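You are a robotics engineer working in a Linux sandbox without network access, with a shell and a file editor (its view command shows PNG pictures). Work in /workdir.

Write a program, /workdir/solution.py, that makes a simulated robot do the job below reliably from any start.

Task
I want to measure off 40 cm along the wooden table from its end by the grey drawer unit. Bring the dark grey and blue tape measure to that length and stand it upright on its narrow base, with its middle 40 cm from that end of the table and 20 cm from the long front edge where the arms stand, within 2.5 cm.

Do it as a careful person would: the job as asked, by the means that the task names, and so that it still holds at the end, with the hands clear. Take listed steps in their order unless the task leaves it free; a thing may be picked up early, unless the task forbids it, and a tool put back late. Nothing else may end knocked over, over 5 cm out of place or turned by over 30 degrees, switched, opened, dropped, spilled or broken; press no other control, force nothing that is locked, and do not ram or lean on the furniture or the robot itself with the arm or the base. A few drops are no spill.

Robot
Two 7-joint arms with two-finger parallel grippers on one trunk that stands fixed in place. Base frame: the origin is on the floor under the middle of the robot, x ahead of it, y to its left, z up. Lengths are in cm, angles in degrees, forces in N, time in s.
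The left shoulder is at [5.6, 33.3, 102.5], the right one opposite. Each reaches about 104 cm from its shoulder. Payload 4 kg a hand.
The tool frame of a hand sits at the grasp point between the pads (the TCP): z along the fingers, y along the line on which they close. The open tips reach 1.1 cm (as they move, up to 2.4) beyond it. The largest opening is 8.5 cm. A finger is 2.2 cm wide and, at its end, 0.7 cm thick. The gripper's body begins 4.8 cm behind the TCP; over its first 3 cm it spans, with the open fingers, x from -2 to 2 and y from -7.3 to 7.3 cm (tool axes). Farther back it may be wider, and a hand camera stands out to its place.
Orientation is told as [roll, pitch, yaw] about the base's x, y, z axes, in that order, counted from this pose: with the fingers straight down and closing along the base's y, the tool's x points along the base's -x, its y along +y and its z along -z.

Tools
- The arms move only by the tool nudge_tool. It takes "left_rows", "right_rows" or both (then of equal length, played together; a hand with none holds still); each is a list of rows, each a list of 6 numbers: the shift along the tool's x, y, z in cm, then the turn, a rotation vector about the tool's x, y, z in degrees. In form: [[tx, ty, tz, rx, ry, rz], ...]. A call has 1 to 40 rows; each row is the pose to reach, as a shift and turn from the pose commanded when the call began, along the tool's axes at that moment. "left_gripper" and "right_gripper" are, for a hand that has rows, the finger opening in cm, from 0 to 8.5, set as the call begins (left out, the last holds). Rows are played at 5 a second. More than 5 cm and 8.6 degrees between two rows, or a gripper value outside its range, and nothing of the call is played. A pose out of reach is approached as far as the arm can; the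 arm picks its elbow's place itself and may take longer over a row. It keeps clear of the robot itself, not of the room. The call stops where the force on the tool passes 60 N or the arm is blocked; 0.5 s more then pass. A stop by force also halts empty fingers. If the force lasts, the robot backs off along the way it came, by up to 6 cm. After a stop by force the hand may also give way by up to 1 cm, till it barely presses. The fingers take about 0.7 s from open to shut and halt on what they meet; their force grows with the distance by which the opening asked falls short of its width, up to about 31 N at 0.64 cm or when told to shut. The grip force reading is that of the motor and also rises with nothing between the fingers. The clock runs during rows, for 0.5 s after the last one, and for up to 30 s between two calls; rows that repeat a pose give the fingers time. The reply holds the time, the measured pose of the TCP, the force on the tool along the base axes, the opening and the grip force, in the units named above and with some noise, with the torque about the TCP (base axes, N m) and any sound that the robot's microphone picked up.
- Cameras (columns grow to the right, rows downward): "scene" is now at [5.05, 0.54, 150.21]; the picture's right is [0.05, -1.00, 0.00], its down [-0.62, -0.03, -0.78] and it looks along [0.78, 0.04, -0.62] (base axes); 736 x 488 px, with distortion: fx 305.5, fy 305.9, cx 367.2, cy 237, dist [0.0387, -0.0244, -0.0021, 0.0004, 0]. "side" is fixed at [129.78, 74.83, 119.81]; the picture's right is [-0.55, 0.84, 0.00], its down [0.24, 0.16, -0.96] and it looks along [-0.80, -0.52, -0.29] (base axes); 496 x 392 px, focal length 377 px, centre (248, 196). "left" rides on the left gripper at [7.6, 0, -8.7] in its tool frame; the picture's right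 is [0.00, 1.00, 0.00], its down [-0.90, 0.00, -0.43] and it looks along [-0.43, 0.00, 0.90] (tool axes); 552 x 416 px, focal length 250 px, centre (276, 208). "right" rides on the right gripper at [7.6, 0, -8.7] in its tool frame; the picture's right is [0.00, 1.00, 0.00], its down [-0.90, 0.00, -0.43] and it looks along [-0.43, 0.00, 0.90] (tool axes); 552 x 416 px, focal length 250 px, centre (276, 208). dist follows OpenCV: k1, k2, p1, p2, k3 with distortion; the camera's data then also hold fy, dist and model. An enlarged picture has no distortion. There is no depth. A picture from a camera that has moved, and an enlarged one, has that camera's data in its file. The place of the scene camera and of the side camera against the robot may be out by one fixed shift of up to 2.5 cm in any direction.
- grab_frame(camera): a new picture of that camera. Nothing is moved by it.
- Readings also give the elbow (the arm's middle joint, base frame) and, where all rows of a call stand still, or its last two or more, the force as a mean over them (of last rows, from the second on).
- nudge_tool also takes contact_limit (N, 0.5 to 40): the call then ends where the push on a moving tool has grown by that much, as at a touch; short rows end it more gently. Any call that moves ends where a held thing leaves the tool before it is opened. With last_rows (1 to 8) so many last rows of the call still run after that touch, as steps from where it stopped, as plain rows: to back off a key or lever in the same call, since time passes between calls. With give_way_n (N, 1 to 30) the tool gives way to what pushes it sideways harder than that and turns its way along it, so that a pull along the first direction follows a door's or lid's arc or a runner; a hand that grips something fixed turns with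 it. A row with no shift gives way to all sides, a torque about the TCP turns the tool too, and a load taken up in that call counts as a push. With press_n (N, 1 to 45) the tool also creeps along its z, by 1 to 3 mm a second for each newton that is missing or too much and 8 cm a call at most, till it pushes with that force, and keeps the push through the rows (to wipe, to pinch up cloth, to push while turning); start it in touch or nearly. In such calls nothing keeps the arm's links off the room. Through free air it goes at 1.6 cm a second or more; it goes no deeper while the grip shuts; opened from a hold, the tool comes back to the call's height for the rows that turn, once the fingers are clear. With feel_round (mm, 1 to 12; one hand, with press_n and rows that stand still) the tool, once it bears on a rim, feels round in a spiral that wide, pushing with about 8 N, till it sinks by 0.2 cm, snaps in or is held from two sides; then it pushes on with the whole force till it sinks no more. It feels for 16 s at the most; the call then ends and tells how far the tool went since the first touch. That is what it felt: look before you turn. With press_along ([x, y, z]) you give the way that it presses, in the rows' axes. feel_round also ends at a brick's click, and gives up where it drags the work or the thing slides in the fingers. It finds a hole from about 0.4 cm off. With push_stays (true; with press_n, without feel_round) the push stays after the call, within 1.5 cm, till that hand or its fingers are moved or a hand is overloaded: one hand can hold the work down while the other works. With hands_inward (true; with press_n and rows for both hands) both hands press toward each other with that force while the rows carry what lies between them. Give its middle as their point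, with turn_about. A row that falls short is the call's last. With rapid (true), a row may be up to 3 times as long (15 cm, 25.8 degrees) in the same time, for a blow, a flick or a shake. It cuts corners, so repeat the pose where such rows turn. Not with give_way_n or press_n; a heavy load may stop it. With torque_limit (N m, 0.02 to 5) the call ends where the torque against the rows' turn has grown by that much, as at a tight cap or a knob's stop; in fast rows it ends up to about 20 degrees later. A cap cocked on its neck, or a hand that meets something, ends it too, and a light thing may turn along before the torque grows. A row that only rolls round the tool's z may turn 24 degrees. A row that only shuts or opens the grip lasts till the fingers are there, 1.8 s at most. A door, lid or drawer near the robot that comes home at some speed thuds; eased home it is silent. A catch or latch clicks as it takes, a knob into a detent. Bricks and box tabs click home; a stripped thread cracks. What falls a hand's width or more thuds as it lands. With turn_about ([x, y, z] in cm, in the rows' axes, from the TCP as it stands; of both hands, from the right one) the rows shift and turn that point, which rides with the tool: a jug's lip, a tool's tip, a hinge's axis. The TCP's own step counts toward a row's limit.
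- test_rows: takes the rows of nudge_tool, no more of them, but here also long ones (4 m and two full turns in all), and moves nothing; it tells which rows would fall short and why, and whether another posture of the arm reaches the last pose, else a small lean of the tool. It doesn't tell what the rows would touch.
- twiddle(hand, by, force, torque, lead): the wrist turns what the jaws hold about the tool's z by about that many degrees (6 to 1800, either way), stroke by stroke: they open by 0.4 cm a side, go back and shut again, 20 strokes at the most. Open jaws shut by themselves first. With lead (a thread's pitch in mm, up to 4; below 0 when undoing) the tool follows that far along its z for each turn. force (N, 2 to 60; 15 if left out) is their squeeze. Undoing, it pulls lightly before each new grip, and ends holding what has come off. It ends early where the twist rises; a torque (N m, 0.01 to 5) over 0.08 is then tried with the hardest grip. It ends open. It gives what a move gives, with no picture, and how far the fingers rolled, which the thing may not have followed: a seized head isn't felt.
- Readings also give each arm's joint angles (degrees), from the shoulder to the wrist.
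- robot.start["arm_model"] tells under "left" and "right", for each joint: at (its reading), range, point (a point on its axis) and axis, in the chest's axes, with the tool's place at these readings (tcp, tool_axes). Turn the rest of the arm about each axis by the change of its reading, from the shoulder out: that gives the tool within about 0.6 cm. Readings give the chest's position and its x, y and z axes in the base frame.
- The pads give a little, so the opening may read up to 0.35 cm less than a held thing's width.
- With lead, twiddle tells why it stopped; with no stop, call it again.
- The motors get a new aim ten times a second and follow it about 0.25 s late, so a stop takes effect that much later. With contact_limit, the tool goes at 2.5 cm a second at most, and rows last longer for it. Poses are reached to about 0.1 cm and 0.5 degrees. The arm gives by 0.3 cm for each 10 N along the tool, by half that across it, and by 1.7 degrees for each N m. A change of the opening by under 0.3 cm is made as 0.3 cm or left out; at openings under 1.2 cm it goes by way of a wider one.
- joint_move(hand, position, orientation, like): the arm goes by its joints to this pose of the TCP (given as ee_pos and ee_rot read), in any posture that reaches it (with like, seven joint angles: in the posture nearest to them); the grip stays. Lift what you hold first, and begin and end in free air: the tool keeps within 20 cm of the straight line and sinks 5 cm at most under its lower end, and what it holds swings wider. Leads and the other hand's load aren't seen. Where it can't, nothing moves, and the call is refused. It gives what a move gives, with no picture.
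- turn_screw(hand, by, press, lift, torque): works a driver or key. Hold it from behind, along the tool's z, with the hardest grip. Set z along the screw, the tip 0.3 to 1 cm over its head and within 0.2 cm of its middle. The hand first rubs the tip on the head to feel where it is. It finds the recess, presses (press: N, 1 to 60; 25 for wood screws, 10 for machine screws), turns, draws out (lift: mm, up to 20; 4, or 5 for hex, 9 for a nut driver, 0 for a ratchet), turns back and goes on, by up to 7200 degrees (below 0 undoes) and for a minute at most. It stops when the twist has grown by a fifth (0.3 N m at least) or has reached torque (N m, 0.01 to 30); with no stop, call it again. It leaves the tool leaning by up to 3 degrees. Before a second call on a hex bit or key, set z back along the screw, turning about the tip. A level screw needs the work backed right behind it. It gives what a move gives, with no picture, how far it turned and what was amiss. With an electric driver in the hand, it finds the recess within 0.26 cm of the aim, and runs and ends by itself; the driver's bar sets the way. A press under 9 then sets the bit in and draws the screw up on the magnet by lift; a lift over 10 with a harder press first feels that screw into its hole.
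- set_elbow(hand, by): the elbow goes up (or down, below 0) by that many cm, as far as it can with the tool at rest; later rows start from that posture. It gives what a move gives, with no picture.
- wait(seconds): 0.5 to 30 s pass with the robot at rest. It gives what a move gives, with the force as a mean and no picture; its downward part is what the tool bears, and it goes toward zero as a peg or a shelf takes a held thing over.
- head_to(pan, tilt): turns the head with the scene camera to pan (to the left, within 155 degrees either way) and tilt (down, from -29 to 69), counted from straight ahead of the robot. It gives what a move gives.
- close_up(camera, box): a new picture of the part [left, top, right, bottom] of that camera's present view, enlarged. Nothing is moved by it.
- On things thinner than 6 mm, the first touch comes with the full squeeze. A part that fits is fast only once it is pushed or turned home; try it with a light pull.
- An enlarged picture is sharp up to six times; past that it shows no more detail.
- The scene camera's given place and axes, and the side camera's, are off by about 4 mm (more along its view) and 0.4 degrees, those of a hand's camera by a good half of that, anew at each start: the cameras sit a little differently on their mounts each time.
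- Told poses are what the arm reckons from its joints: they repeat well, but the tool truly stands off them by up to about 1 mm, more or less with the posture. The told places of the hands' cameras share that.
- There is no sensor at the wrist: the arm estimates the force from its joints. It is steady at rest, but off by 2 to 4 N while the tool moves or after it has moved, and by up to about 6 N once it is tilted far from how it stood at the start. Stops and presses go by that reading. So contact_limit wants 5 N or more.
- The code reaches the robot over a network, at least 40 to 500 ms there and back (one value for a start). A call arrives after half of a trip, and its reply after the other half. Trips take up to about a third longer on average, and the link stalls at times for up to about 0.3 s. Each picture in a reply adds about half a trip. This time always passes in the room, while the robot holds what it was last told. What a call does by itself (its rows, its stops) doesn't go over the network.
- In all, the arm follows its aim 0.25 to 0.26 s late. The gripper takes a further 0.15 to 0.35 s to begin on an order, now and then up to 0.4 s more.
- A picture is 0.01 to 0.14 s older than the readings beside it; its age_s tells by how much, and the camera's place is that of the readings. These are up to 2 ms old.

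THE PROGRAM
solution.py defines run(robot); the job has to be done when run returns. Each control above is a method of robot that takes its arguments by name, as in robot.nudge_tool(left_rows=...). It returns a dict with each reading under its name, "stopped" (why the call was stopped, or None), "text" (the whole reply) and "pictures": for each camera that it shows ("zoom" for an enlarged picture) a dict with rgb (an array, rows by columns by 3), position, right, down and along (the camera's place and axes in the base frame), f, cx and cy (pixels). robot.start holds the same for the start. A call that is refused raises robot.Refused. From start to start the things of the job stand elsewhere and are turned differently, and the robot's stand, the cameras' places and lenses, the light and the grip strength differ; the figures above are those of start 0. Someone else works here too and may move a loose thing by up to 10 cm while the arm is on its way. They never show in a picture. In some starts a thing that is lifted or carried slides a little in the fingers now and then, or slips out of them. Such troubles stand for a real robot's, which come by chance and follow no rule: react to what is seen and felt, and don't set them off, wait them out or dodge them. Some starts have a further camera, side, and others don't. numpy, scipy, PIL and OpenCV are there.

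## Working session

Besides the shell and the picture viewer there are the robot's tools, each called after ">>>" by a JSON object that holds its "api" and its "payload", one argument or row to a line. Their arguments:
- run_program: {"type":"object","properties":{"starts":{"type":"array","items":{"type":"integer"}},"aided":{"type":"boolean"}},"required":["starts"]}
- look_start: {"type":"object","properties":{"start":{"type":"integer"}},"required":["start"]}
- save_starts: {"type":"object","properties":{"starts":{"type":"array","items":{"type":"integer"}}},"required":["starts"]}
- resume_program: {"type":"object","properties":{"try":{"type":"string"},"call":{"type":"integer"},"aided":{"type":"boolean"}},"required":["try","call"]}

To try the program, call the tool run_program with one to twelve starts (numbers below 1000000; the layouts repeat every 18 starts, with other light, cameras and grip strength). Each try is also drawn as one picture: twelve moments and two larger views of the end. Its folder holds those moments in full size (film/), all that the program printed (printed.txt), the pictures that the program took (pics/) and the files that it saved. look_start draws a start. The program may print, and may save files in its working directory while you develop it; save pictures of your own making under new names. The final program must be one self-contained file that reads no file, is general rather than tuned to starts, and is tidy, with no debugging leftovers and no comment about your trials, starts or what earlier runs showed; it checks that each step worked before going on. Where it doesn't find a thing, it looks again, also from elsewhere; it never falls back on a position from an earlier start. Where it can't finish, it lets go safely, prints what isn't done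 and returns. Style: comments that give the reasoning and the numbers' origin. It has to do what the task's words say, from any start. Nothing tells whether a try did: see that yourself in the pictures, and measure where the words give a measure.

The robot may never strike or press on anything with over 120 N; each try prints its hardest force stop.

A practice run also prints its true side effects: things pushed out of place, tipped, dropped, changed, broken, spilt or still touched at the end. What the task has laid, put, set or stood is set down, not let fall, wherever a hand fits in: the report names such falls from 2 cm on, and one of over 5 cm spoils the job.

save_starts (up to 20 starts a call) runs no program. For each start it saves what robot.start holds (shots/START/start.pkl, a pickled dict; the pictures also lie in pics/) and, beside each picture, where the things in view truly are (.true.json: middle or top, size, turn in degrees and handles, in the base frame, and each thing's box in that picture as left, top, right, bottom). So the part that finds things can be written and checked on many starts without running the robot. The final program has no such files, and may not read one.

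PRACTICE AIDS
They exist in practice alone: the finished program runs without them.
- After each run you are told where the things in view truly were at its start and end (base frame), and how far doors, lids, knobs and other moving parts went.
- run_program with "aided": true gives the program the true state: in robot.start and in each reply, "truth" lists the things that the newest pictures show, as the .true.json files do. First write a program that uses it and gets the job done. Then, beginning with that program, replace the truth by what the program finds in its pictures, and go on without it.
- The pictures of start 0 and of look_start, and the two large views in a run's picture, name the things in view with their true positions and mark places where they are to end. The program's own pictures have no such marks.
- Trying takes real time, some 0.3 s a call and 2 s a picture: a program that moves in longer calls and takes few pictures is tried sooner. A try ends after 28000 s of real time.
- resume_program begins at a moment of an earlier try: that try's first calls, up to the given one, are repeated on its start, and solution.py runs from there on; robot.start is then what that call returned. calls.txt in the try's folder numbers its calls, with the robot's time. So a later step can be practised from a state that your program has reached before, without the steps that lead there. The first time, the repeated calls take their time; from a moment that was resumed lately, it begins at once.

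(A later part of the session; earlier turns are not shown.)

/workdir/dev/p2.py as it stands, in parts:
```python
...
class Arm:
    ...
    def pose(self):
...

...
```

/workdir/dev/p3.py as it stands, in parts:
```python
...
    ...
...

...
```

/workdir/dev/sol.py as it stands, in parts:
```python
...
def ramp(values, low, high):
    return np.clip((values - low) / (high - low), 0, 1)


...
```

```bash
        turned = Rotation.from_euler("xyz", self.readings[self.name + "_ee_rot"], degrees=True)
        return Pose(np.array(self.readings[self.name + "_ee_pos"]), turned.as_matrix() @ LEVEL_HAND)

    @property
    def gap(self):
        return self.readings[self.name + "_finger_gap"]

    def row(self, pose):
        now = self.pose
        return np.append((pose.at - now.at) @ now.axes, turn_between(now.axes, pose.axes))

    def can_follow(self, poses):
        """Whether straight moves through these poses stay in reach."""
        rows = [self.row(pose).tolist() for pose in poses]
        text = self.robot.test_rows(**{self.name + "_rows": rows})["text"]
        if "short" in text: print('DBG', text)
        return "short" not in text

    def play(self, rows, gap=None, **options):
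        """Play rows; gives the reason if they were stopped."""
        if gap is not None:
            options[self.name + "_gripper"] = float(gap)
        self.readings.update(self.robot.nudge_tool(**{self.name + "_rows": rows}, **options))
        print('DBG play', self.name, len(rows), self.pose.at.round(2), 'gap', self.gap, 'F', self.readings[self.name + '_force'], 'q', np.round(self.readings[self.name + '_joint angles']).astype(int), self.readings["stopped"] or '')
        return self.readings["stopped"]

    def glide(self, pose, step=3.0, **options):
        """Go straight to a pose, `step` cm a row; gives the reason if it was stopped."""
        row = self.row(pose)
        length, angle = np.linalg.norm(row[:3]), np.linalg.norm(row[3:])
        count = int(np.clip(np.ceil(max(length / step, angle / (2.5 * min(step, 3.0)))), 1, 40))
        return self.play(np.outer(np.arange(1, count + 1) / count, row).tolist(), **options)

    def reach(self, pose, step=3.0, **options):
        """Glide through free air, and make sure of having arrived."""
        stopped = self.glide(pose, step, **options)
        if stopped or not self.is_at(pose):
            raise Setback(f"the {self.name} hand did not get through ({stopped or 'out of reach'})")

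    def is_at(self, pose, within=0.8):
        now = self.pose
        return np.linalg.norm(now.at - pose.at) < within and angle_between(now.axes, pose.axes) < 4 * within

    def rise(self, height):
        now = self.pose
        if now.at[2] < height - 0.5:
            self.glide(Pose(np.append(now.at[:2], height), now.axes))

    def travel(self, pose):
        """Go by the joints, which also brings the arm into a good posture."""
        angles = Rotation.from_matrix(pose.axes @ LEVEL_HAND).as_euler("xyz", degrees=True)
        try:
            self.readings.update(self.robot.joint_move(
                hand=self.name, position=pose.at.tolist(), orientation=angles.tolist(),
                like=self.model.posture(pose).tolist()))
            print('DBG travel', self.name, pose.at.round(1), self.model.posture(pose).round(), self.readings[self.name + '_joint angles'], self.readings["stopped"] or '', self.readings['time'])
        except self.robot.Refused as refusal:
            print('DBG refused', refusal)
            if not self.can_follow([pose]):
                raise Setback(f"the {self.name} hand finds no way ({refusal})")
        if not self.is_at(pose):
            self.reach(pose)

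    def set_gap(self, gap):
        """Open or shut the jaws; the still rows give them the second they need."""
        return self.play([[0.0] * 6] * 5, gap)

    def park(self):
        """Out beside the shoulder: clear of the table, the other arm and the head's view."""
        side = np.sign(self.model.shoulder[1])
        pose = Pose(self.model.shoulder + (29, side * 27, 5), hand_axes(side * 30, 5))
        if not self.is_at(pose):
            self.travel(pose)

    def view(self, picture, scale=1.0):
        tool = self.pose
        shift = 0.0 if self.camera_offset is None else tool.axes @ self.camera_offset
        return View(picture, shift, hand_solids(tool, self.gap), scale)

    def picture(self):
        return self.robot.grab_frame(camera=self.name)["pictures"][self.name]

    def close_view(self, spot, radius):
        """An enlarged view of what lies within a radius of a spot."""
        lens = self.robot.start["pictures"][self.name]
        then, now = self.start_pose, self.pose
        # The spot as it would have lain before the camera at the start.
        as_then = placed((spot - now.at) @ now.axes, then)
        return self.view(close_up(self.robot, self.name, View(lens), as_then, radius), CLOSE_SCALE)


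CLOSE_SCALE = 0.35  # enlarged pictures are shrunk again: less grain, and quicker to fit


def close_up(robot, camera, view, spot, radius):
    """An enlarged picture round a spot, given the camera's present plain view."""
    size = np.array(view.rgb.shape[1::-1])
    half = radius * view.focal[0] / np.linalg.norm(spot - view.eye) * size / size[1]
    half = np.minimum(half, size / 2)
    middle = np.clip(view.project(spot), half, size - half)
    frame = np.round(np.append(middle - half, middle + half)).astype(int).tolist()
    return robot.close_up(camera=camera, box=frame)["pictures"]["zoom"]
E
sed -i 's/^        self.camera_offset = None$/        self.camera_offset = None\n        self.start_pose = self.pose/' dev/p2.py
cat > dev/p3.py <<'E'


# ---------------------------------------------------------------- planning

CARRY = 7.0  # the case's middle over the table: it can turn over (4.9 cm to a corner), and has little way to fall
LANE = 14.0  # depth at which it is carried: far from the edge, short of the clutter
HOVER = 15.0  # joint moves may sink 5 cm, and must still clear the 6.7 cm case
STAND_OFF = 6.5  # the open tips then wait about 2 cm short of the case
# Past these tilts the wrist (leaning forward) or the camera (leaning back) nears the table.
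TILTS = np.array([-33, -25, -10, 5, 15, 25, 35, 45, 57, 65])
HEADINGS = np.arange(0, 360, 15)
ONE_MOVE = 5.0  # the cost of one more pick and place, in units of strain

Grip = namedtuple("Grip", "arm axis tilt pose cost")  # axis: the case's, across the jaws
Move = namedtuple("Move", "grip spot heading stands_up cost")


def backed_off(pose, distance):
    return Pose(pose.at - distance * pose.axes[..., 2], pose.axes)


def hover_over(pose, table):
    """Back along the fingers and up, with the case in view between them."""
    at = backed_off(pose, 8.0).at
    at[..., 2] = np.maximum(at[..., 2], table.height + HOVER)
    return Pose(at, pose.axes)


def relative(pose, frame):
    return Pose((pose.at - frame.at) @ frame.axes, frame.axes.T @ pose.axes)


def compose(frame, pose):
    return Pose(placed(pose.at, frame), frame.axes @ pose.axes)


def upright_tilt(held):
    """The hand's tilt at which a case held so (tool frame) stands upright."""
    return np.degrees(np.arctan2(held.axes[0, 2], -held.axes[2, 2]))


class Planner:
    """Chooses arm, grip and resting place for the next move."""

    def __init__(self, arms, table, room):
        self.arms, self.table, self.room = arms, table, room
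        self.goal = table.point(FROM_END, FROM_FRONT)
        self.ease = {}

    def crowding(self, pose):
        """A cost for the fingers, and a low camera, coming near other things."""
        parts = np.array([(0, -5, 0), (0, 5, 0), (0, -7, -5), (0, 7, -5), (8, 0, -9), (0, 0, -12)])
        points = pose.at[..., None, :] + parts @ np.swapaxes(pose.axes, -1, -2)
        low = 1 - ramp(points[..., 2] - self.table.height, 5, 10)
        return 4 * (low * (1 - ramp(self.room(points), 0, 5))).max(-1)

    def effort(self, arm, pose):
        """The cost of working at a pose, coming and going by way of its hover."""
        strain = np.maximum(arm.model.strain(pose), arm.model.strain(hover_over(pose, self.table)))
        return strain + self.crowding(pose)

    def grip_pose(self, tape, axis, heading, tilt):
        axes = hand_axes(heading, tilt)
        # On the faces the pads sit over the reel, 1.2 cm short of the middle to leave
        # the palm room. On the rim they have to reach its widest part.
        at = tape.at - axes[..., 2] * (1.2 if axis == 1 else 0.0)
        # The lowest corner of a pad (tip 1.7 cm out on a wide grip, 2.3 on a narrow one)
        # keeps 0.5 cm off the table.
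        lean = np.radians(np.abs(tilt))
        hang = (2.3 if axis == 1 else 1.7) * np.cos(lean) + 1.1 * np.sin(lean)
        at[..., 2] = np.maximum(at[..., 2], self.table.height + hang + 0.5)
        return Pose(at, axes)

    def grips(self, tape):
        """All grips in reach, with the jaws across one of the case's level axes."""
        found = []
        for axis in np.flatnonzero(np.abs(tape.axes[2]) < 0.5):
            headings, tilts = (a.ravel() for a in np.meshgrid(
                bearing(tape.axes[:, axis]) + np.array([-90, 90]), TILTS))
            poses = self.grip_pose(tape, axis, headings, tilts)
            for arm in self.arms:
                # The faces leave the jaws more room and hold it better against tipping.
                costs = self.effort(arm, poses) + (0.0 if axis == 1 else 0.7)
                found += [Grip(arm, axis, tilts[i], Pose(poses.at[i], poses.axes[i]), costs[i])
                          for i in np.flatnonzero(np.isfinite(costs))]
        return found

    def setting_down(self, held, spot, heading, tilt):
        """The tool's pose that rests a case held so (tool frame) on a spot."""
        axes = hand_axes(heading, tilt)
        height = rest_height(hand_axes(0, tilt) @ held.axes)
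        return Pose(spot + height * UP - axes @ held.at, axes)

    def outlook(self, tape):
        """What is still to pay once the case rests so, away from the goal."""
        best = 3 * ONE_MOVE
        for grip in self.grips(tape):
            held = relative(tape, grip.pose)
            tilt = upright_tilt(held)
            if grip.axis == 2 or not TILTS[0] - 3 < tilt < TILTS[-1] + 3:
                continue
            key = (grip.arm.name, round(tilt))
            if key not in self.ease:
                self.ease[key] = self.effort(grip.arm, self.setting_down(held, self.goal, HEADINGS, tilt)).min()
            best = min(best, grip.cost + min(self.ease[key], 2 * ONE_MOVE))
        if not is_upright(tape):
            # Standing it up is easiest with its base pointing away from the robot.
            best += ONE_MOVE * (2 + tape.axes[:, 2] @ self.table.inward)
        return ONE_MOVE + best

    def relay_spots(self):
        """Free spots in the lane, from one shoulder's line to the other's."""
        ends = [self.table.measure(arm.model.shoulder)[0] for arm in self.arms]
        spots = self.table.point(np.linspace(*ends, 7), LANE - 2)
        along, _ = self.table.measure(spots)
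        return list(spots[(self.room(spots) > 9) & (along > 12)])

    def moves(self, tape, grips, spots):
        """The moves with these grips, cheapest first; the goal is always among the spots."""
        found, outlooks = [], {}
        for grip in grips:
            held = relative(tape, grip.pose)
            ways = {False: grip.tilt}
            if not is_upright(tape) and grip.axis != 2 and TILTS[0] - 3 < upright_tilt(held) < TILTS[-1] + 3:
                ways[True] = upright_tilt(held)
            first = bearing(grip.pose.axes[:, 1]) + 90
            for (stands_up, tilt), (index, spot) in product(ways.items(), enumerate([self.goal] + spots)):
                poses = self.setting_down(held, spot, first + HEADINGS, tilt)
                costs = (grip.cost + self.effort(grip.arm, poses) + np.abs(wrap(HEADINGS)) / 180
                         + np.linalg.norm(spot - tape.at) / 100)
                for i in np.flatnonzero(np.isfinite(costs)):
                    after = compose(Pose(poses.at[i], poses.axes[i]), held)
                    key = (index, *np.round(after.axes.ravel() * 20).astype(int))
                    if key not in outlooks:
                        outlooks[key] = 0.0 if index == 0 and is_upright(after) else self.outlook(after)
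                    found.append(Move(grip, spot, first + HEADINGS[i], stands_up, costs[i] + outlooks[key]))
        return sorted(found, key=lambda move: move.cost)

    def route(self, start, end, held):
        """Tool poses from a grip to just over a resting pose, along the lane."""
        first, last = compose(start, held).at, compose(end, held).at
        (along0, depth0), (along1, depth1) = self.table.measure(first), self.table.measure(last)
        stops = [(0.0, depth0), (1.0, depth1)]
        if abs(along1 - along0) > 20:
            stops[1:1] = [(0.3, LANE), (0.7, LANE)]
        whole = turn_between(start.axes, end.axes)
        poses = []
        for share, depth in stops:
            axes = start.axes @ turn(whole, share)
            middle = self.table.point(along0 + share * (along1 - along0), depth, CARRY)
            poses.append(Pose(middle - axes @ held.at, axes))
        return poses


# ---------------------------------------------------------------- the job

class Job:
    MOST_TURNS = 12  # looks and moves; two or three do when nothing goes wrong

    def __init__(self, robot):
        self.robot = robot
        readings = dict(robot.start)
        self.arms = [Arm(robot, name, readings) for name in ("left", "right")]
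        self.table = self.planner = self.plan = None
        self.busy = None  # the arm that is out over the table
        self.held = None  # the case's pose in that arm's tool frame, while it is held
        self.barred = []  # grips that turned out not to work

    # ---- getting about

    def clear_view(self):
        """Park the arm that is out."""
        if self.busy:
            self.busy.rise(self.table.height + HOVER)
            self.busy.park()
            self.busy = None

    def bring(self, arm, pose):
        """Bring one arm to a pose high over the table, with the other out of its way."""
        if self.busy is not arm:
            self.clear_view()
        self.busy = arm
        arm.rise(self.table.height + HOVER)
        arm.travel(pose)

    def bring_camera(self, arm, spot):
        """Hold the hand camera over a spot, looking about straight down."""
        # The camera looks 25 degrees more steeply down than the fingers point.
        tilts = np.array([25, 35, 45, 55])
        axes = hand_axes(bearing(spot - arm.model.shoulder), tilts)
        poses = Pose(spot - axes @ (7.6, 0, -8.7), axes)
        best = np.argmin(arm.model.strain(poses) + tilts / 20)
        self.bring(arm, Pose(poses.at[best], poses.axes[best]))

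    def nearest_arm(self, spot):
        return min(self.arms, key=lambda arm: np.linalg.norm(arm.model.shoulder - spot))

    def head_view(self, pan, tilt):
        self.robot.head_to(pan=float(pan), tilt=float(tilt))
        return View(self.robot.grab_frame(camera="scene")["pictures"]["scene"])

    def survey(self, tilt=45):
        """Two overlapping head views, which take in the table from end to end."""
        self.clear_view()
        return [self.head_view(pan, tilt) for pan in (-30, 30)]

    # ---- measuring

    def find_table(self):
        for arm in self.arms:
            arm.park()
        for tilt in (45, 35, 55):
            views = self.survey(tilt)
            self.table = Plan(views, DESK_HEIGHT).rough_table()
            if self.table:
                return views
        raise GiveUp("the table was not found")

    def calibrate(self, arm):
        """Find a hand camera's offset once, with the open fingers over bare wood."""
        if arm.camera_offset is not None:
            return
        line, _ = self.table.measure(arm.model.shoulder)
        spots = self.table.point(np.maximum(line + np.arange(-24, 25, 6), 20), LANE, HOVER + 11)
        bare = cv2.blur(self.plan.wood.astype(np.float32), self.plan.window(24))
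        shares = self.plan.lookup(bare, spots) - np.abs(self.table.measure(spots)[0] - line) / 2000
        for spot in spots[np.argsort(-shares)[:3]]:
            self.bring_camera(arm, spot)
            arm.camera_offset = camera_offset(arm.picture(), arm.pose)
            if arm.camera_offset is not None:
                return
        arm.camera_offset = np.zeros(3)  # the told place still serves, with less to spare

    def measure_table(self):
        """Fix the corner, the edges' direction and the height with a hand camera."""
        rough = self.table
        arm = self.nearest_arm(rough.corner)
        self.calibrate(arm)
        # Far enough inside both edges to be over the top in spite of the rough fit, and
        # 20 cm apart, which gives the height to about 2 mm.
        for stations in (((12, 8, 36), (32, 12, 36)), ((16, 14, 42), (36, 8, 42))):
            views = []
            for station in stations:
                self.bring_camera(arm, rough.point(*station))
                views.append(arm.view(arm.picture()))
            table = fit_corner(views, rough)
            if table:
                self.table = table
                return
        raise GiveUp("the table's corner could not be measured")

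    def search(self, views=None):
        """The tape measure's rough pose, from the head or else from the hands."""
        level = self.table.height + 2.5  # between its middle when lying and when standing
        for tilt in (45, 55):
            views = views or self.survey(tilt)
            self.plan = Plan(views, self.table.height)
            for spot in Plan(views, level).tape_like_spots(self.table, 4):
                self.clear_view()
                sight = spot - views[0].eye
                view = self.head_view(bearing(sight), np.degrees(np.arcsin(-unit(sight)[2])))
                picture = close_up(self.robot, "scene", view, spot, 9)
                tape = TapeFit(View(picture, scale=CLOSE_SCALE * 0.8)).on_table(spot, self.table.height)
                if tape:
                    return tape
            views = None
        for along in range(20, 141, 30):
            station = self.table.point(along, LANE, 38)
            arm = self.nearest_arm(station)
            try:
                self.bring_camera(arm, station)
            except Setback:
                continue
            for spot in Plan([arm.view(arm.picture())], level).tape_like_spots(self.table, 2):
                tape = self.look(arm, spot, 9)
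                if tape:
                    return tape
        raise GiveUp("the tape measure is nowhere to be seen on the table")

    def look(self, arm, spot, radius=8):
        """The tape measure's pose from a hand camera, if it rests near a spot."""
        return TapeFit(arm.close_view(spot, radius)).on_table(spot, self.table.height)

    def look_in_hand(self, arm, held):
        """Where the case now sits between the jaws (tool frame); None if it isn't there."""
        tool = arm.pose
        tape = compose(tool, held)
        fit = TapeFit(arm.close_view(tape.at, 6.5))
        across = tool.axes[:, 1]
        starts = [Pose(tape.at, turn(across, angle) @ tape.axes) for angle in (0, -25, 25)]
        tape = max((fit.settle(start, tool.axes.T[::2], across) for start in starts), key=fit.score)
        print('DBG in hand', (relative(tape, tool).at - held.at).round(2), round(upright_tilt(relative(tape, tool)) - upright_tilt(held), 1), 'q', round(fit.quality(tape), 2))
        return relative(tape, tool) if fit.quality(tape) > SURE else None

    def miss(self, tape):
        return np.linalg.norm((tape.at - self.planner.goal)[:2])

    # ---- handling

    def choose(self, tape):
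        """The best move for the case resting so."""
        room = self.plan.room(self.table, tape.at)
        self.planner = Planner(self.arms, self.table, lambda points: self.plan.lookup(room, points))
        grips = [grip for grip in self.planner.grips(tape)
                 if not any(grip.arm is bad.arm and alike(grip.pose, bad.pose, 3, 6) for bad in self.barred)]
        # A hand that is already in place is preferred, so that plans don't flip to and fro.
        grips = [grip._replace(cost=grip.cost - 1.0) if self.is_poised(grip) else grip for grip in grips]
        moves = self.planner.moves(tape, grips, self.planner.relay_spots())
        if not moves:
            raise GiveUp("the tape measure is out of both arms' reach")
        m = moves[0]; print('DBG choose', m.grip.arm.name, 'axis', m.grip.axis, 'tilt', m.grip.tilt, 'from', round(bearing(m.grip.pose.axes[:, 1]) + 90), 'to', m.spot.round(1), round(wrap(m.heading)), m.stands_up, round(m.cost, 1), len(moves))
        return [move for move in moves if move.grip is moves[0].grip]

    def is_poised(self, grip):
        return grip.arm is self.busy and alike(grip.arm.pose, hover_over(grip.pose, self.table), 5, 9)

    def resting_pose(self, move, held):
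        tilt = move.grip.tilt
        if move.stands_up or abs(upright_tilt(held) - tilt) < 45 and move.grip.axis != 2:
            tilt = upright_tilt(held)
        return self.planner.setting_down(held, move.spot, move.heading, tilt)

    def workable(self, moves, tape):
        """The first of these moves that the arm can follow all the way from where it is."""
        grip = moves[0].grip
        held = relative(tape, grip.pose)
        for move in moves[:12]:
            end = self.resting_pose(move, held)
            path = [backed_off(grip.pose, STAND_OFF), grip.pose, *self.planner.route(grip.pose, end, held),
                    end, backed_off(end, STAND_OFF)]
            if move.cost < moves[0].cost + ONE_MOVE and grip.arm.can_follow(path):
                return move
        return None

    def pick(self, grip, tape):
        """Close in with a look at each stage, as someone may move it meanwhile, and grip."""
        arm = grip.arm
        arm.reach(backed_off(grip.pose, STAND_OFF), 2.0, gap=OPEN)
        seen = self.look(arm, tape.at, 7)
        if not seen or not alike(seen, tape, 1.5, 12):
            raise Setback("the tape measure is no longer where it was seen")
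        pose = self.planner.grip_pose(seen, grip.axis, bearing(grip.pose.axes[:, 1]) + 90
                                      + wrap(bearing(seen.axes[:, grip.axis]) - bearing(tape.axes[:, grip.axis])),
                                      grip.tilt)
        arm.reach(backed_off(pose, STAND_OFF - 0.5), 1.0)
        arm.reach(pose, 0.5, contact_limit=9)
        held = self.look_in_hand(arm, relative(seen, arm.pose))
        if not held or not alike(held, relative(seen, arm.pose), 1.0, 20):
            raise Setback("the tape measure is not between the jaws")
        held = relative(seen, arm.pose)
        self.held = Pose(held.at * (1, 0, 1), held.axes)  # the jaws centre it as they shut
        arm.set_gap(0.0)
        self.check_grip(grip)

    def check_grip(self, grip):
        # The pads give 0.35 cm, and the discs stand 0.4 cm proud of each face.
        if not -0.7 < grip.arm.gap - TAPE_SIZE[grip.axis] < 1.1:
            raise Setback(f"the jaws are {grip.arm.gap:.1f} cm apart: no good hold on the tape measure")

    def carry(self, move):
        arm = move.grip.arm
        for pose in self.planner.route(arm.pose, self.resting_pose(move, self.held), self.held):
            arm.reach(pose, 2.0)
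            self.check_grip(move.grip)

    def place(self, move):
        arm = move.grip.arm
        seen = self.look_in_hand(arm, self.held)
        if seen and not alike(seen, self.held, 0.4, 5):  # more than the fit's own scatter: it slid
            self.held = seen
        end = self.resting_pose(move, self.held)
        arm.reach(Pose(end.at + 2.5 * UP, end.axes), 1.0)
        self.check_grip(move.grip)
        self.set_down(arm, end)

    def set_down(self, arm, end):
        """Lower the case till the table bears it, then open and draw back."""
        if not arm.glide(Pose(end.at + 0.8 * UP, end.axes), 0.3, contact_limit=7):
            arm.glide(Pose(end.at - 1.0 * UP, end.axes), 0.08, contact_limit=6)
        self.let_go(arm)

    def let_go(self, arm):
        arm.set_gap(OPEN)
        self.held = None
        arm.glide(backed_off(arm.pose, STAND_OFF), 1.0)
        arm.glide(hover_over(backed_off(arm.pose, -STAND_OFF), self.table), 2.0)

    def recover(self):
        """After a setback: put down what may be held, and get the hand clear."""
        arm = self.busy
        if arm is None:
            return
        if self.held and arm.gap > 2.0:
            tool = arm.pose
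            tape = compose(tool, self.held)
            drop = tape.at[2] - self.table.height - rest_height(tape.axes)
            self.set_down(arm, Pose(tool.at - drop * UP, tool.axes))
        elif arm.pose.at[2] < self.table.height + HOVER - 1:
            self.held = None
            if arm.gap > OPEN - 0.5:
                arm.glide(backed_off(arm.pose, 4.0), 1.0)
            arm.rise(self.table.height + HOVER)
            arm.set_gap(OPEN)

    def step(self, tape, close):
        """Get one step on from a sighting, `close` if a hand camera has just made it.

        Gives the newer sighting from the hand, or None if it has lost sight of the case.
        """
        moves = self.choose(tape)
        grip = moves[0].grip
        if not close or not self.is_poised(grip):
            self.calibrate(grip.arm)
            self.bring(grip.arm, hover_over(grip.pose, self.table))
            return self.look(grip.arm, tape.at, 9)
        move = self.workable(moves, tape)
        if not move:
            self.barred.append(grip)
            return tape
        self.pick(grip, tape)
        self.carry(move)
        self.place(move)
        return self.look(grip.arm, move.spot + 3 * UP)

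    def work(self):
        views = self.find_table()
        self.plan = Plan(views, DESK_HEIGHT)
        self.measure_table()
        tape, close = self.search(), False
        for _ in range(self.MOST_TURNS):
            try:
                tape, close = self.step(tape, close), True
            except Setback as setback:
                print(f"Looking again: {setback}.")
                self.recover()
                tape = None
            if tape is None:
                tape, close = self.search(), False
            elif is_upright(tape) and self.miss(tape) < GOOD_ENOUGH:
                along, depth = self.table.measure(tape.at)
                print(f"Done: the tape measure stands {along:.1f} cm from the drawer end "
                      f"and {depth:.1f} cm from the front edge.")
                return
        raise GiveUp("the tape measure is not standing on the mark")


def alike(a, b, distance, angle):
    return np.linalg.norm(a.at - b.at) < distance and angle_between(a.axes, b.axes) < angle


def run(robot):
    job = Job(robot)
    try:
        job.work()
    except (GiveUp, Setback, robot.Refused) as trouble:
        print(f"Not done: {trouble}.")
        job.recover()
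E
cat > dev/dbg.py <<'E'


class _Spy:
    def __init__(s, r): s.r = r; s.start = r.start; s.Refused = r.Refused; s.log = []
    def __getattr__(s, n):
        f = getattr(s.r, n)
        def g(**k):
            out = f(**k); s.log.append((n, k, out))
            for t in out.get('truth') or []:
                if t['name'] == 'tape measure' and n in ('close_up',): print('   TRUE', t['centre'], t['yaw'], t['tilt'], t['foot_top_z'])
            return out
        return g
_run = run
def run(robot):
    import pickle, time
    spy = _Spy(robot); t0 = time.process_time()
    try: _run(spy)
    finally:
        pickle.dump((robot.start, spy.log), open('log.pkl', 'wb')); print('cpu', round(time.process_time() - t0, 1))
E
cat dev/p1.py dev/p2.py dev/p3.py > dev/sol.py
cat > dev/t2.py <<'E'
import sys,time,pickle,json; sys.path.insert(0,'dev')
from sol import *
class R: pass
for i in range(18):
    d=pickle.load(open(f'shots/{i}/start.pkl','rb')); r=R(); r.start=d
    j=Job(r)
    if i<2:
      for a in j.arms:
        J,S=a.model.postures(a.pose); q=np.array(d[a.name+'_joint angles']); k=np.abs(J-q).sum(1).argmin(); print(q,J[k].round(),S[k],a.model.senses,a.model.upper,a.model.fore,a.model.hand)
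    tr=json.load(open(f'shots/{i}/pics/000_scene.true.json'))['things']; top=tr[1]['top']
    j.table=Table((top[0]-14,top[1]-85,76),0,1)
    j.plan=Plan([],76)
    t0=time.time(); print(i,tr[0]['centre'],j.table.point(40,20),end=' '); j.choose(Pose(np.array(tr[0]['centre']),turn(UP,-90))); print(round(time.time()-t0,1))
E
python3 dev/t2.py
```

```text
[ -52.8   24.6   -7.6   83.5    3.3   72.1 -135.3] [ -47.   24.    0.   84.   -0.   72. -133.] 1.1255942661030848e-09 [-1.  1.  1.  1.  1.  1.  1.] 42.073920807704525 31.448200836578806 30.950021001609212
[ -2.7  30.7 -39.   75.8  19.   80.  144.4] [  4.  28. -28.  76.  13.  79. 148.] 0.24446434824606497 [ 1.  1. -1.  1. -1.  1. -1.] 42.078807229134235 31.441573409109154 30.950032310162122
0 [65.2, 32.0, 79.3] [ 77.5 -22.   76. ] DBG choose left axis 1 tilt 45 from -90 to [ 77.5 -22.   76. ] -45 False 1.2 2043
0.8
[  0.8  22.5 -40.   85.2  14.7  77.5 138.1] [  4.  21. -36.  86.  12.  77. 139.] 0.0672751896152354 [-1.  1.  1.  1.  1.  1.  1.] 42.076884390363304 31.446395659916256 30.95004684972222
[-20.7  28.5 -50.9  88.9  22.7  73.5 146.7] [-24.  30. -58.  90.  26.  75. 143.] 0.2872742797358727 [ 1.  1. -1.  1. -1.  1. -1.] 42.084811987224086 31.447297181156916 30.950012924068385
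1 [62.1, 12.9, 79.3] [ 77.5 -17.   76. ] DBG choose right axis 1 tilt -33 from -90 to [ 77.5 -17.   76. ] -105 False 0.5 3186
1.0
2 [68.3, 22.5, 79.3] [ 82.5 -22.   76. ] DBG choose right axis 1 tilt 65 from 90 to [ 82.5 -22.   76. ] 60 False 1.1 1673
0.8
3 [74.1, 45.8, 79.3] [ 87.5 -12.   76. ] DBG choose left axis 0 tilt 65 from 0 to [ 87.5 -12.   76. ] -15 False 2.2 617
0.4
4 [73.4, 21.2, 79.3] [ 82.5 -12.   76. ] DBG choose right axis 0 tilt 65 from 0 to [ 82.5 -12.   76. ] 0 False 1.4 1155
0.5
5 [75.7, 43.8, 79.3] [ 87.5 -12.   76. ] DBG choose left axis 0 tilt 65 from 0 to [ 87.5 -12.   76. ] -15 False 1.9 322
0.3
6 [66.0, 1.8, 79.3] [ 82.5 -17.   76. ] DBG choose right axis 1 tilt 35 from 90 to [ 82.5 -17.   76. ] 60 False 0.5 1995
0.7
7 [64.4, 32.1, 79.3] [ 82.5 -22.   76. ] DBG choose right axis 1 tilt 65 from 90 to [ 82.5 -22.   76. ] 60 False 1.5 1524
0.8
8 [77.8, 30.5, 79.3] [ 87.5 -17.   76. ] DBG choose left axis 0 tilt 65 from 0 to [ 87.5 -17.   76. ] -45 False 2.6 319
0.2
9 [80.4, 41.5, 79.3] [ 82.5 -12.   76. ] DBG choose left axis 0 tilt 57 from 0 to [ 82.5 -12.   76. ] 0 False 1.5 457
0.3
10 [71.4, 33.1, 79.3] [ 82.5 -12.   76. ] DBG choose left axis 0 tilt 45 from 0 to [ 82.5 -12.   76. ] -15 False 1.8 1088
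0.6
11 [70.3, 7.6, 79.3] [ 82.5 -22.   76. ] DBG choose right axis 1 tilt 35 from 90 to [ 82.5 -22.   76. ] 60 False 0.7 1832
0.7
12 [70.3, 20.4, 79.3] [ 82.5 -12.   76. ] DBG choose left axis 1 tilt 45 from -90 to [ 82.5 -12.   76. ] -45 False 0.8 1575
0.8
13 [69.8, -3.1, 79.3] [ 82.5 -17.   76. ] DBG choose right axis 1 tilt 35 from 90 to [ 82.5 -17.   76. ] 60 False 0.5 1874
0.7
14 [74.6, 5.8, 79.3] [ 77.5 -22.   76. ] DBG choose left axis 1 tilt 57 from -90 to [ 77.5 -22.   76. ] -60 False 1.0 1774
0.7
15 [68.7, 10.0, 79.3] [ 82.5 -17.   76. ] DBG choose right axis 1 tilt 35 from 90 to [ 82.5 -17.   76. ] 60 False 0.6 1867
0.8
16 [85.8, 11.2, 79.3] [ 87.5 -12.   76. ] DBG choose left axis 0 tilt 65 from 0 to [ 87.5 -12.   76. ] -15 False 1.2 397
0.3
17 [88.6, 32.4, 79.3] [ 87.5 -22.   76. ] DBG choose left axis 0 tilt 65 from 0 to [ 87.5 -22.   76. ] -30 False 4.1 280
0.2
```

```bash
cd /workdir; python3 - <<'E'
s=open('dev/p3.py').read()
s=s.replace('''        return strain + self.crowding(pose)
''','''        # A hand that lies low, or has its camera underneath, has less room to spare.
        tilt = np.degrees(np.arcsin(pose.axes[..., 2, 0]))
        return strain + self.crowding(pose) + 1.5 * ramp(tilt, 40, 65) ** 2 + 1.5 * ramp(-tilt, -10, 30)
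''')
open('dev/p3.py','w').write(s)
E
cat > dev/build.sh <<'E'
cd /workdir; cat dev/p1.py dev/p2.py dev/p3.py > dev/sol.py; cat dev/sol.py dev/dbg.py $1 > solution.py
E
sh dev/build.sh; python3 dev/t2.py | grep choose
```

```text
0 [65.2, 32.0, 79.3] [ 77.5 -22.   76. ] DBG choose left axis 1 tilt 45 from -90 to [ 77.5 -22.   76. ] -45 False 1.3 2043
1 [62.1, 12.9, 79.3] [ 77.5 -17.   76. ] DBG choose right axis 1 tilt 35 from 90 to [ 77.5 -17.   76. ] 75 False 0.5 3186
2 [68.3, 22.5, 79.3] [ 82.5 -22.   76. ] DBG choose right axis 0 tilt 45 from 0 to [ 82.5 -22.   76. ] -30 False 1.9 1673
3 [74.1, 45.8, 79.3] [ 87.5 -12.   76. ] DBG choose left axis 1 tilt 45 from 90 to [ 87.5 -12.   76. ] -30 False 3.1 617
4 [73.4, 21.2, 79.3] [ 82.5 -12.   76. ] DBG choose left axis 0 tilt 45 from 0 to [ 82.5 -12.   76. ] -15 False 1.6 1155
5 [75.7, 43.8, 79.3] [ 87.5 -12.   76. ] DBG choose left axis 0 tilt 57 from 0 to [ 87.5 -12.   76. ] -15 False 3.5 322
6 [66.0, 1.8, 79.3] [ 82.5 -17.   76. ] DBG choose right axis 1 tilt 35 from 90 to [ 82.5 -17.   76. ] 60 False 0.5 1995
7 [64.4, 32.1, 79.3] [ 82.5 -22.   76. ] DBG choose right axis 1 tilt 57 from 90 to [ 82.5 -22.   76. ] 60 False 3.1 1524
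8 [77.8, 30.5, 79.3] [ 87.5 -17.   76. ] DBG choose left axis 0 tilt 57 from 0 to [ 87.5 -17.   76. ] -30 False 4.4 319
9 [80.4, 41.5, 79.3] [ 82.5 -12.   76. ] DBG choose left axis 0 tilt 45 from 0 to [ 82.5 -12.   76. ] -15 False 2.0 457
10 [71.4, 33.1, 79.3] [ 82.5 -12.   76. ] DBG choose left axis 0 tilt 45 from 0 to [ 82.5 -12.   76. ] -15 False 2.0 1088
11 [70.3, 7.6, 79.3] [ 82.5 -22.   76. ] DBG choose right axis 1 tilt 35 from 90 to [ 82.5 -22.   76. ] 60 False 0.7 1832
12 [70.3, 20.4, 79.3] [ 82.5 -12.   76. ] DBG choose left axis 1 tilt 45 from -90 to [ 82.5 -12.   76. ] -45 False 0.9 1575
13 [69.8, -3.1, 79.3] [ 82.5 -17.   76. ] DBG choose right axis 1 tilt 35 from 90 to [ 82.5 -17.   76. ] 60 False 0.5 1874
14 [74.6, 5.8, 79.3] [ 77.5 -22.   76. ] DBG choose right axis 0 tilt 25 from 0 to [ 77.5 -22.   76. ] 0 False 1.1 1774
15 [68.7, 10.0, 79.3] [ 82.5 -17.   76. ] DBG choose right axis 1 tilt 35 from 90 to [ 82.5 -17.   76. ] 60 False 0.6 1867
16 [85.8, 11.2, 79.3] [ 87.5 -12.   76. ] DBG choose left axis 0 tilt 57 from 0 to [ 87.5 -12.   76. ] -15 False 3.2 397
17 [88.6, 32.4, 79.3] [ 87.5 -22.   76. ] DBG choose left axis 0 tilt 35 from 0 to [79.5 11.1 76. ] -45 False 6.3 280
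```

>>> {"api": "run_program", "payload": {
  "starts": [0,17],
  "aided": true
}}

```text
start 0: the program ran to its end; ended at 120 s after 76 calls; force stops 0; side effects: none; picture: runs/003_start0/film.png
truly, at the start (base frame, cm): tape measure middle [65.2, 32.0, 79.3], turned -90.0 degrees; table front top [71.5, 23.0, 76.0], turned -90.0 degrees
truly, at the end (base frame, cm): tape measure middle [78.1, -22.0, 79.3], turned -46.0 degrees; table front top [71.5, 23.0, 76.0], turned -90.0 degrees; laptop power button middle [97.7, -25.1, 76.9], slid to -0.0 (shut 0.0, open 0.2); parts dish middle [91.5, 6.0, 77.0], turned -90.0 degrees; laptop middle [104.1, -8.9, 76.8], turned -138.0 degrees; laptop lid middle [113.8, -19.7, 88.1], turned to 108.1 degrees (shut 0.0, open 125.0)
truly, parts that move: laptop power button slides from 0 (shut) to 2 (open) mm: -0 at the start, -0 to -0 on the way, -0 at the end; current dial turns from 0 (shut) to 240 (open) degrees: -0 at the start, -0 to -0 on the way, -0 at the end; blower rotor turns from 0 (shut) to 360 (open) degrees: -0 at the start, -0 to -0 on the way, -0 at the end; laptop lid turns from 0 (shut) to 125 (open) degrees: 108.1 at the start, 108.1 to 108.1 on the way, 108.1 at the end
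      -41.5         77.86940207] 0.83
DBG spot [95.         57.5        77.86940207] 0.79
   TRUE [76.7, -20.7, 79.3] -45.0 1 [76.0, 82.7]
DBG fit [ 76.03 -19.54  78.72] up [0. 0. 1.] yaw -42.3 q 0.78
DBG choose right axis 1 tilt 25 from -42 to [ 78.1 -21.9  75.4] -42 False 0.1 1731
DBG travel right [ 73.1 -16.9  90.4] [ 24.  52.  -0.  57.  26.  63. -76.] [23.3, 51.7, 0.0, 57.1, 25.7, 63.1, -75.5]  97.2
   TRUE [76.7, -20.7, 79.3] -45.0 1 [76.0, 82.7]
DBG fit [ 76.67 -20.61  78.72] up [0. 0. 1.] yaw -46.7 q 0.78
DBG choose right axis 1 tilt 25 from -47 to [ 78.1 -21.9  75.4] -47 False -0.9 1613
DBG play right 3 [ 74.51 -18.17  85.75] gap 8.51 F [-0.5, -0.2, 0.8] q [ 23  56   2  56  25  60 -80] 
   TRUE [76.7, -20.7, 79.3] -45.0 1 [76.0, 82.7]
DBG fit [ 76.67 -20.62  78.72] up [0. 0. 1.] yaw -46.1 q 0.82
DBG play right 1 [ 74.55 -18.5   85.24] gap 8.51 F [-0.5, -0.4, 0.0] q [ 23  56   2  57  25  59 -80] 
DBG play right 12 [ 76.33 -20.19  79.84] gap 8.51 F [-1.3, 0.9, -0.1] q [ 21  62   2  55  25  55 -79] 
   TRUE [76.7, -20.7, 79.3] -45.0 1 [76.0, 82.7]
DBG in hand [-0.08 -0.    0.17] -0.4 q 0.86
DBG play right 5 [ 76.28 -20.19  79.74] gap 3.19 F [-0.8, 0.0, -2.2] q [ 21  62   3  55  25  55 -79] 
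DBG play right 2 [ 76.29 -20.25  83.51] gap 3.19 F [-1.5, -0.8, -5.2] q [ 21  60   2  53  24  59 -77] 
DBG play right 1 [ 77.71 -21.5   83.53] gap 3.19 F [-2.0, -0.7, -4.3] q [ 19  61   2  50  24  60 -75] 
   TRUE [78.2, -22.0, 82.9] -47.0 0 [79.5, 86.3]
DBG in hand [-0.14  0.    0.33] -0.6 q 0.89
DBG play right 2 [ 77.82 -21.48  82.33] gap 3.19 F [-0.7, 1.7, -3.2] q [ 19  62   2  50  24  59 -76] 
DBG play right 6 [ 77.75 -21.54  80.59] gap 3.19 F [-0.7, 1.3, -3.2] q [ 19  63   3  51  24  58 -76] 
DBG play right 22 [ 77.69 -21.52  79.99] gap 3.19 F [-1.5, 0.6, -1.7] q [ 19  63   3  51  24  57 -77] stopped in row 15 (right hand): the force on the tool changed by as much as was asked; the commanded pose now lies on the row's line, as far along as the tool got
DBG play right 5 [ 77.66 -21.53  79.98] gap 8.51 F [-0.5, 1.6, -1.3] q [ 19  63   3  51  24  57 -77] 
DBG play right 7 [ 75.78 -19.55  85.89] gap 8.51 F [-1.5, 1.1, -1.8] q [ 22  58   3  53  23  62 -76] 
DBG play right 3 [ 75.37 -19.08  90.43] gap 8.51 F [-1.3, -0.2, -2.2] q [ 22  55   3  50  22  67 -75] 
   TRUE [78.1, -22.0, 79.3] -46.0 1 [76.0, 82.7]
DBG fit [ 78.09 -21.92  78.72] up [0. 0. 1.] yaw -46.2 q 0.81
Done: the tape measure stands 40.0 cm from the drawer end and 20.0 cm from the front edge.
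cpu 5.8

start 17: the program ran to its end; ended at 153 s after 98 calls; force stops 0; side effects: none; picture: runs/003_start17/film.png
truly, at the start (base frame, cm): tape measure middle [88.6, 32.4, 79.3], turned -90.0 degrees; table front top [81.5, 23.0, 76.0], turned -90.0 degrees
truly, at the end (base frame, cm): tape measure middle [88.5, -22.1, 79.3], turned -153.0 degrees; table front top [81.5, 23.0, 76.0], turned -90.0 degrees; laptop power button middle [107.7, -25.1, 76.9], slid to -0.0 (shut 0.0, open 0.2); laptop middle [114.1, -8.9, 76.8], turned -138.0 degrees; parts dish middle [101.5, 6.0, 77.0], turned -90.0 degrees; cleaning cloth middle [108.3, -50.2, 76.1], its own corners [[99.4, -43.0, 76.1], [101.1, -58.7, 76.1], [116.8, -57.2, 76.1], [115.1, -41.6, 76.1]], 100% lying open; laptop lid middle [123.8, -19.7, 88.1], turned to 108.1 degrees (shut 0.0, open 125.0)
truly, parts that move: fan tester switch turns from -9 (shut) to 9 (open) degrees: -9 at the start, -9 to -9 on the way, -9 at the end; blower rotor turns from 0 (shut) to 360 (open) degrees: -0 at the start, -0 to -0 on the way, -0 at the end; quiet fan rotor turns from 0 (shut) to 360 (open) degrees: 0 at the start, 0 to 0 on the way, 0 at the end; current dial turns from 0 (shut) to 240 (open) degrees: -0 at the start, -0 to -0 on the way, -0 at the end; laptop lid turns from 0 (shut) to 125 (open) degrees: 108.1 at the start, 108.1 to 108.1 on the way, 108.1 at the end; laptop power button slides from 0 (shut) to 2 (open) mm: -0 at the start, -0 to -0 on the way, -0 at the end
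] yaw -122.3 q 0.81
DBG play right 1 [77.94 -3.99 85.45] gap 8.53 F [-0.6, 1.1, -0.5] q [ 12  58  -2  57 -34  44  66] 
DBG play right 13 [79.78 -1.01 80.5 ] gap 8.53 F [-0.4, 1.9, -1.0] q [ 14  66  -2  50 -34  42  64] 
   TRUE [80.2, -0.4, 79.3] -122.0 1 [76.0, 82.7]
DBG in hand [-0.16  0.    0.06] -14.2 q 0.87
DBG play right 5 [79.82 -1.07 80.49] gap 3.19 F [-1.0, 0.7, 0.0] q [ 14  66  -2  51 -34  42  65] 
DBG play right 2 [79.79 -1.02 84.18] gap 3.19 F [-0.9, 1.1, -3.2] q [ 14  63  -1  50 -33  45  62] 
DBG play right 4 [81.59 -7.45 84.37] gap 3.23 F [0.3, 1.5, 2.8] q [ 11  60   2  55 -35  41  60] 
DBG play right 5 [ 81.46 -15.91  84.38] gap 3.23 F [1.1, 2.9, 5.7] q [  6  56   2  66 -37  33  59] 
DBG play right 5 [ 87.26 -22.26  84.36] gap 3.23 F [-1.7, 1.8, 7.3] q [  4  62   8  53 -36  39  50] 
   TRUE [88.0, -21.9, 79.3] -153.0 1 [76.0, 82.7]
DBG in hand [-2.35  0.    0.89] -32.6 q 0.0
DBG play right 2 [ 87.58 -22.39  84.36] gap 3.23 F [-5.4, 3.8, 19.7] q [  5  62   9  53 -38  38  51] 
Looking again: the right hand did not get through (out of reach).
DBG play right 11 [ 87.82 -22.42  84.33] gap 3.19 F [-0.9, 2.9, 1.5] q [  5  62   8  53 -38  38  51] stopped in row 4 (right hand): the force on the tool changed by as much as was asked; the commanded pose now lies on the row's line, as far along as the tool got
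DBG play right 5 [ 87.8  -22.46  84.39] gap 8.53 F [0.8, 1.3, 0.7] q [  5  62   8  53 -38  38  51] 
DBG play right 7 [ 84.42 -24.31  89.63] gap 8.53 F [0.4, 2.5, 0.1] q [  3  53   7  61 -37  38  53] 
DBG play right 1 [ 83.71 -24.69  91.22] gap 8.53 F [1.6, 2.1, 0.2] q [  3  51   7  63 -37  39  52] 
DBG travel right [ 34.9 -60.5 107.5] [-44.   8.   0.  92.  -1.  75.  14.] [-43.2, 8.8, 2.1, 91.8, -1.9, 74.6, 15.7]  142.5
DBG spot [ 84.5        -22.          78.69926346] 1.01
DBG spot [94.5        56.5        78.69926346] 0.95
DBG spot [ 92.5        -23.          78.69926346] 0.88
DBG spot [104.          56.          78.69926346] 0.8
   TRUE [88.5, -22.1, 79.3] -153.0 1 [76.0, 82.7]
DBG fit [ 87.52 -22.22  79.55] up [0. 0. 1.] yaw -156.7 q 0.71
DBG choose right axis 1 tilt 35 from 23 to [ 87.9 -22.1  76.2] 23 False 0.1 325
DBG travel right [ 82.7 -24.3  91.2] [  2.  49.  -0.  66. -22.  34.  36.] [1.5, 49.3, -0.2, 65.9, -21.6, 33.6, 36.2]  152.4
   TRUE [88.5, -22.1, 79.3] -153.0 1 [76.0, 82.7]
DBG fit [ 88.39 -22.24  79.55] up [0. 0. 1.] yaw -152.8 q 0.8
Done: the tape measure stands 39.8 cm from the drawer end and 20.5 cm from the front edge.
cpu 6.3
```

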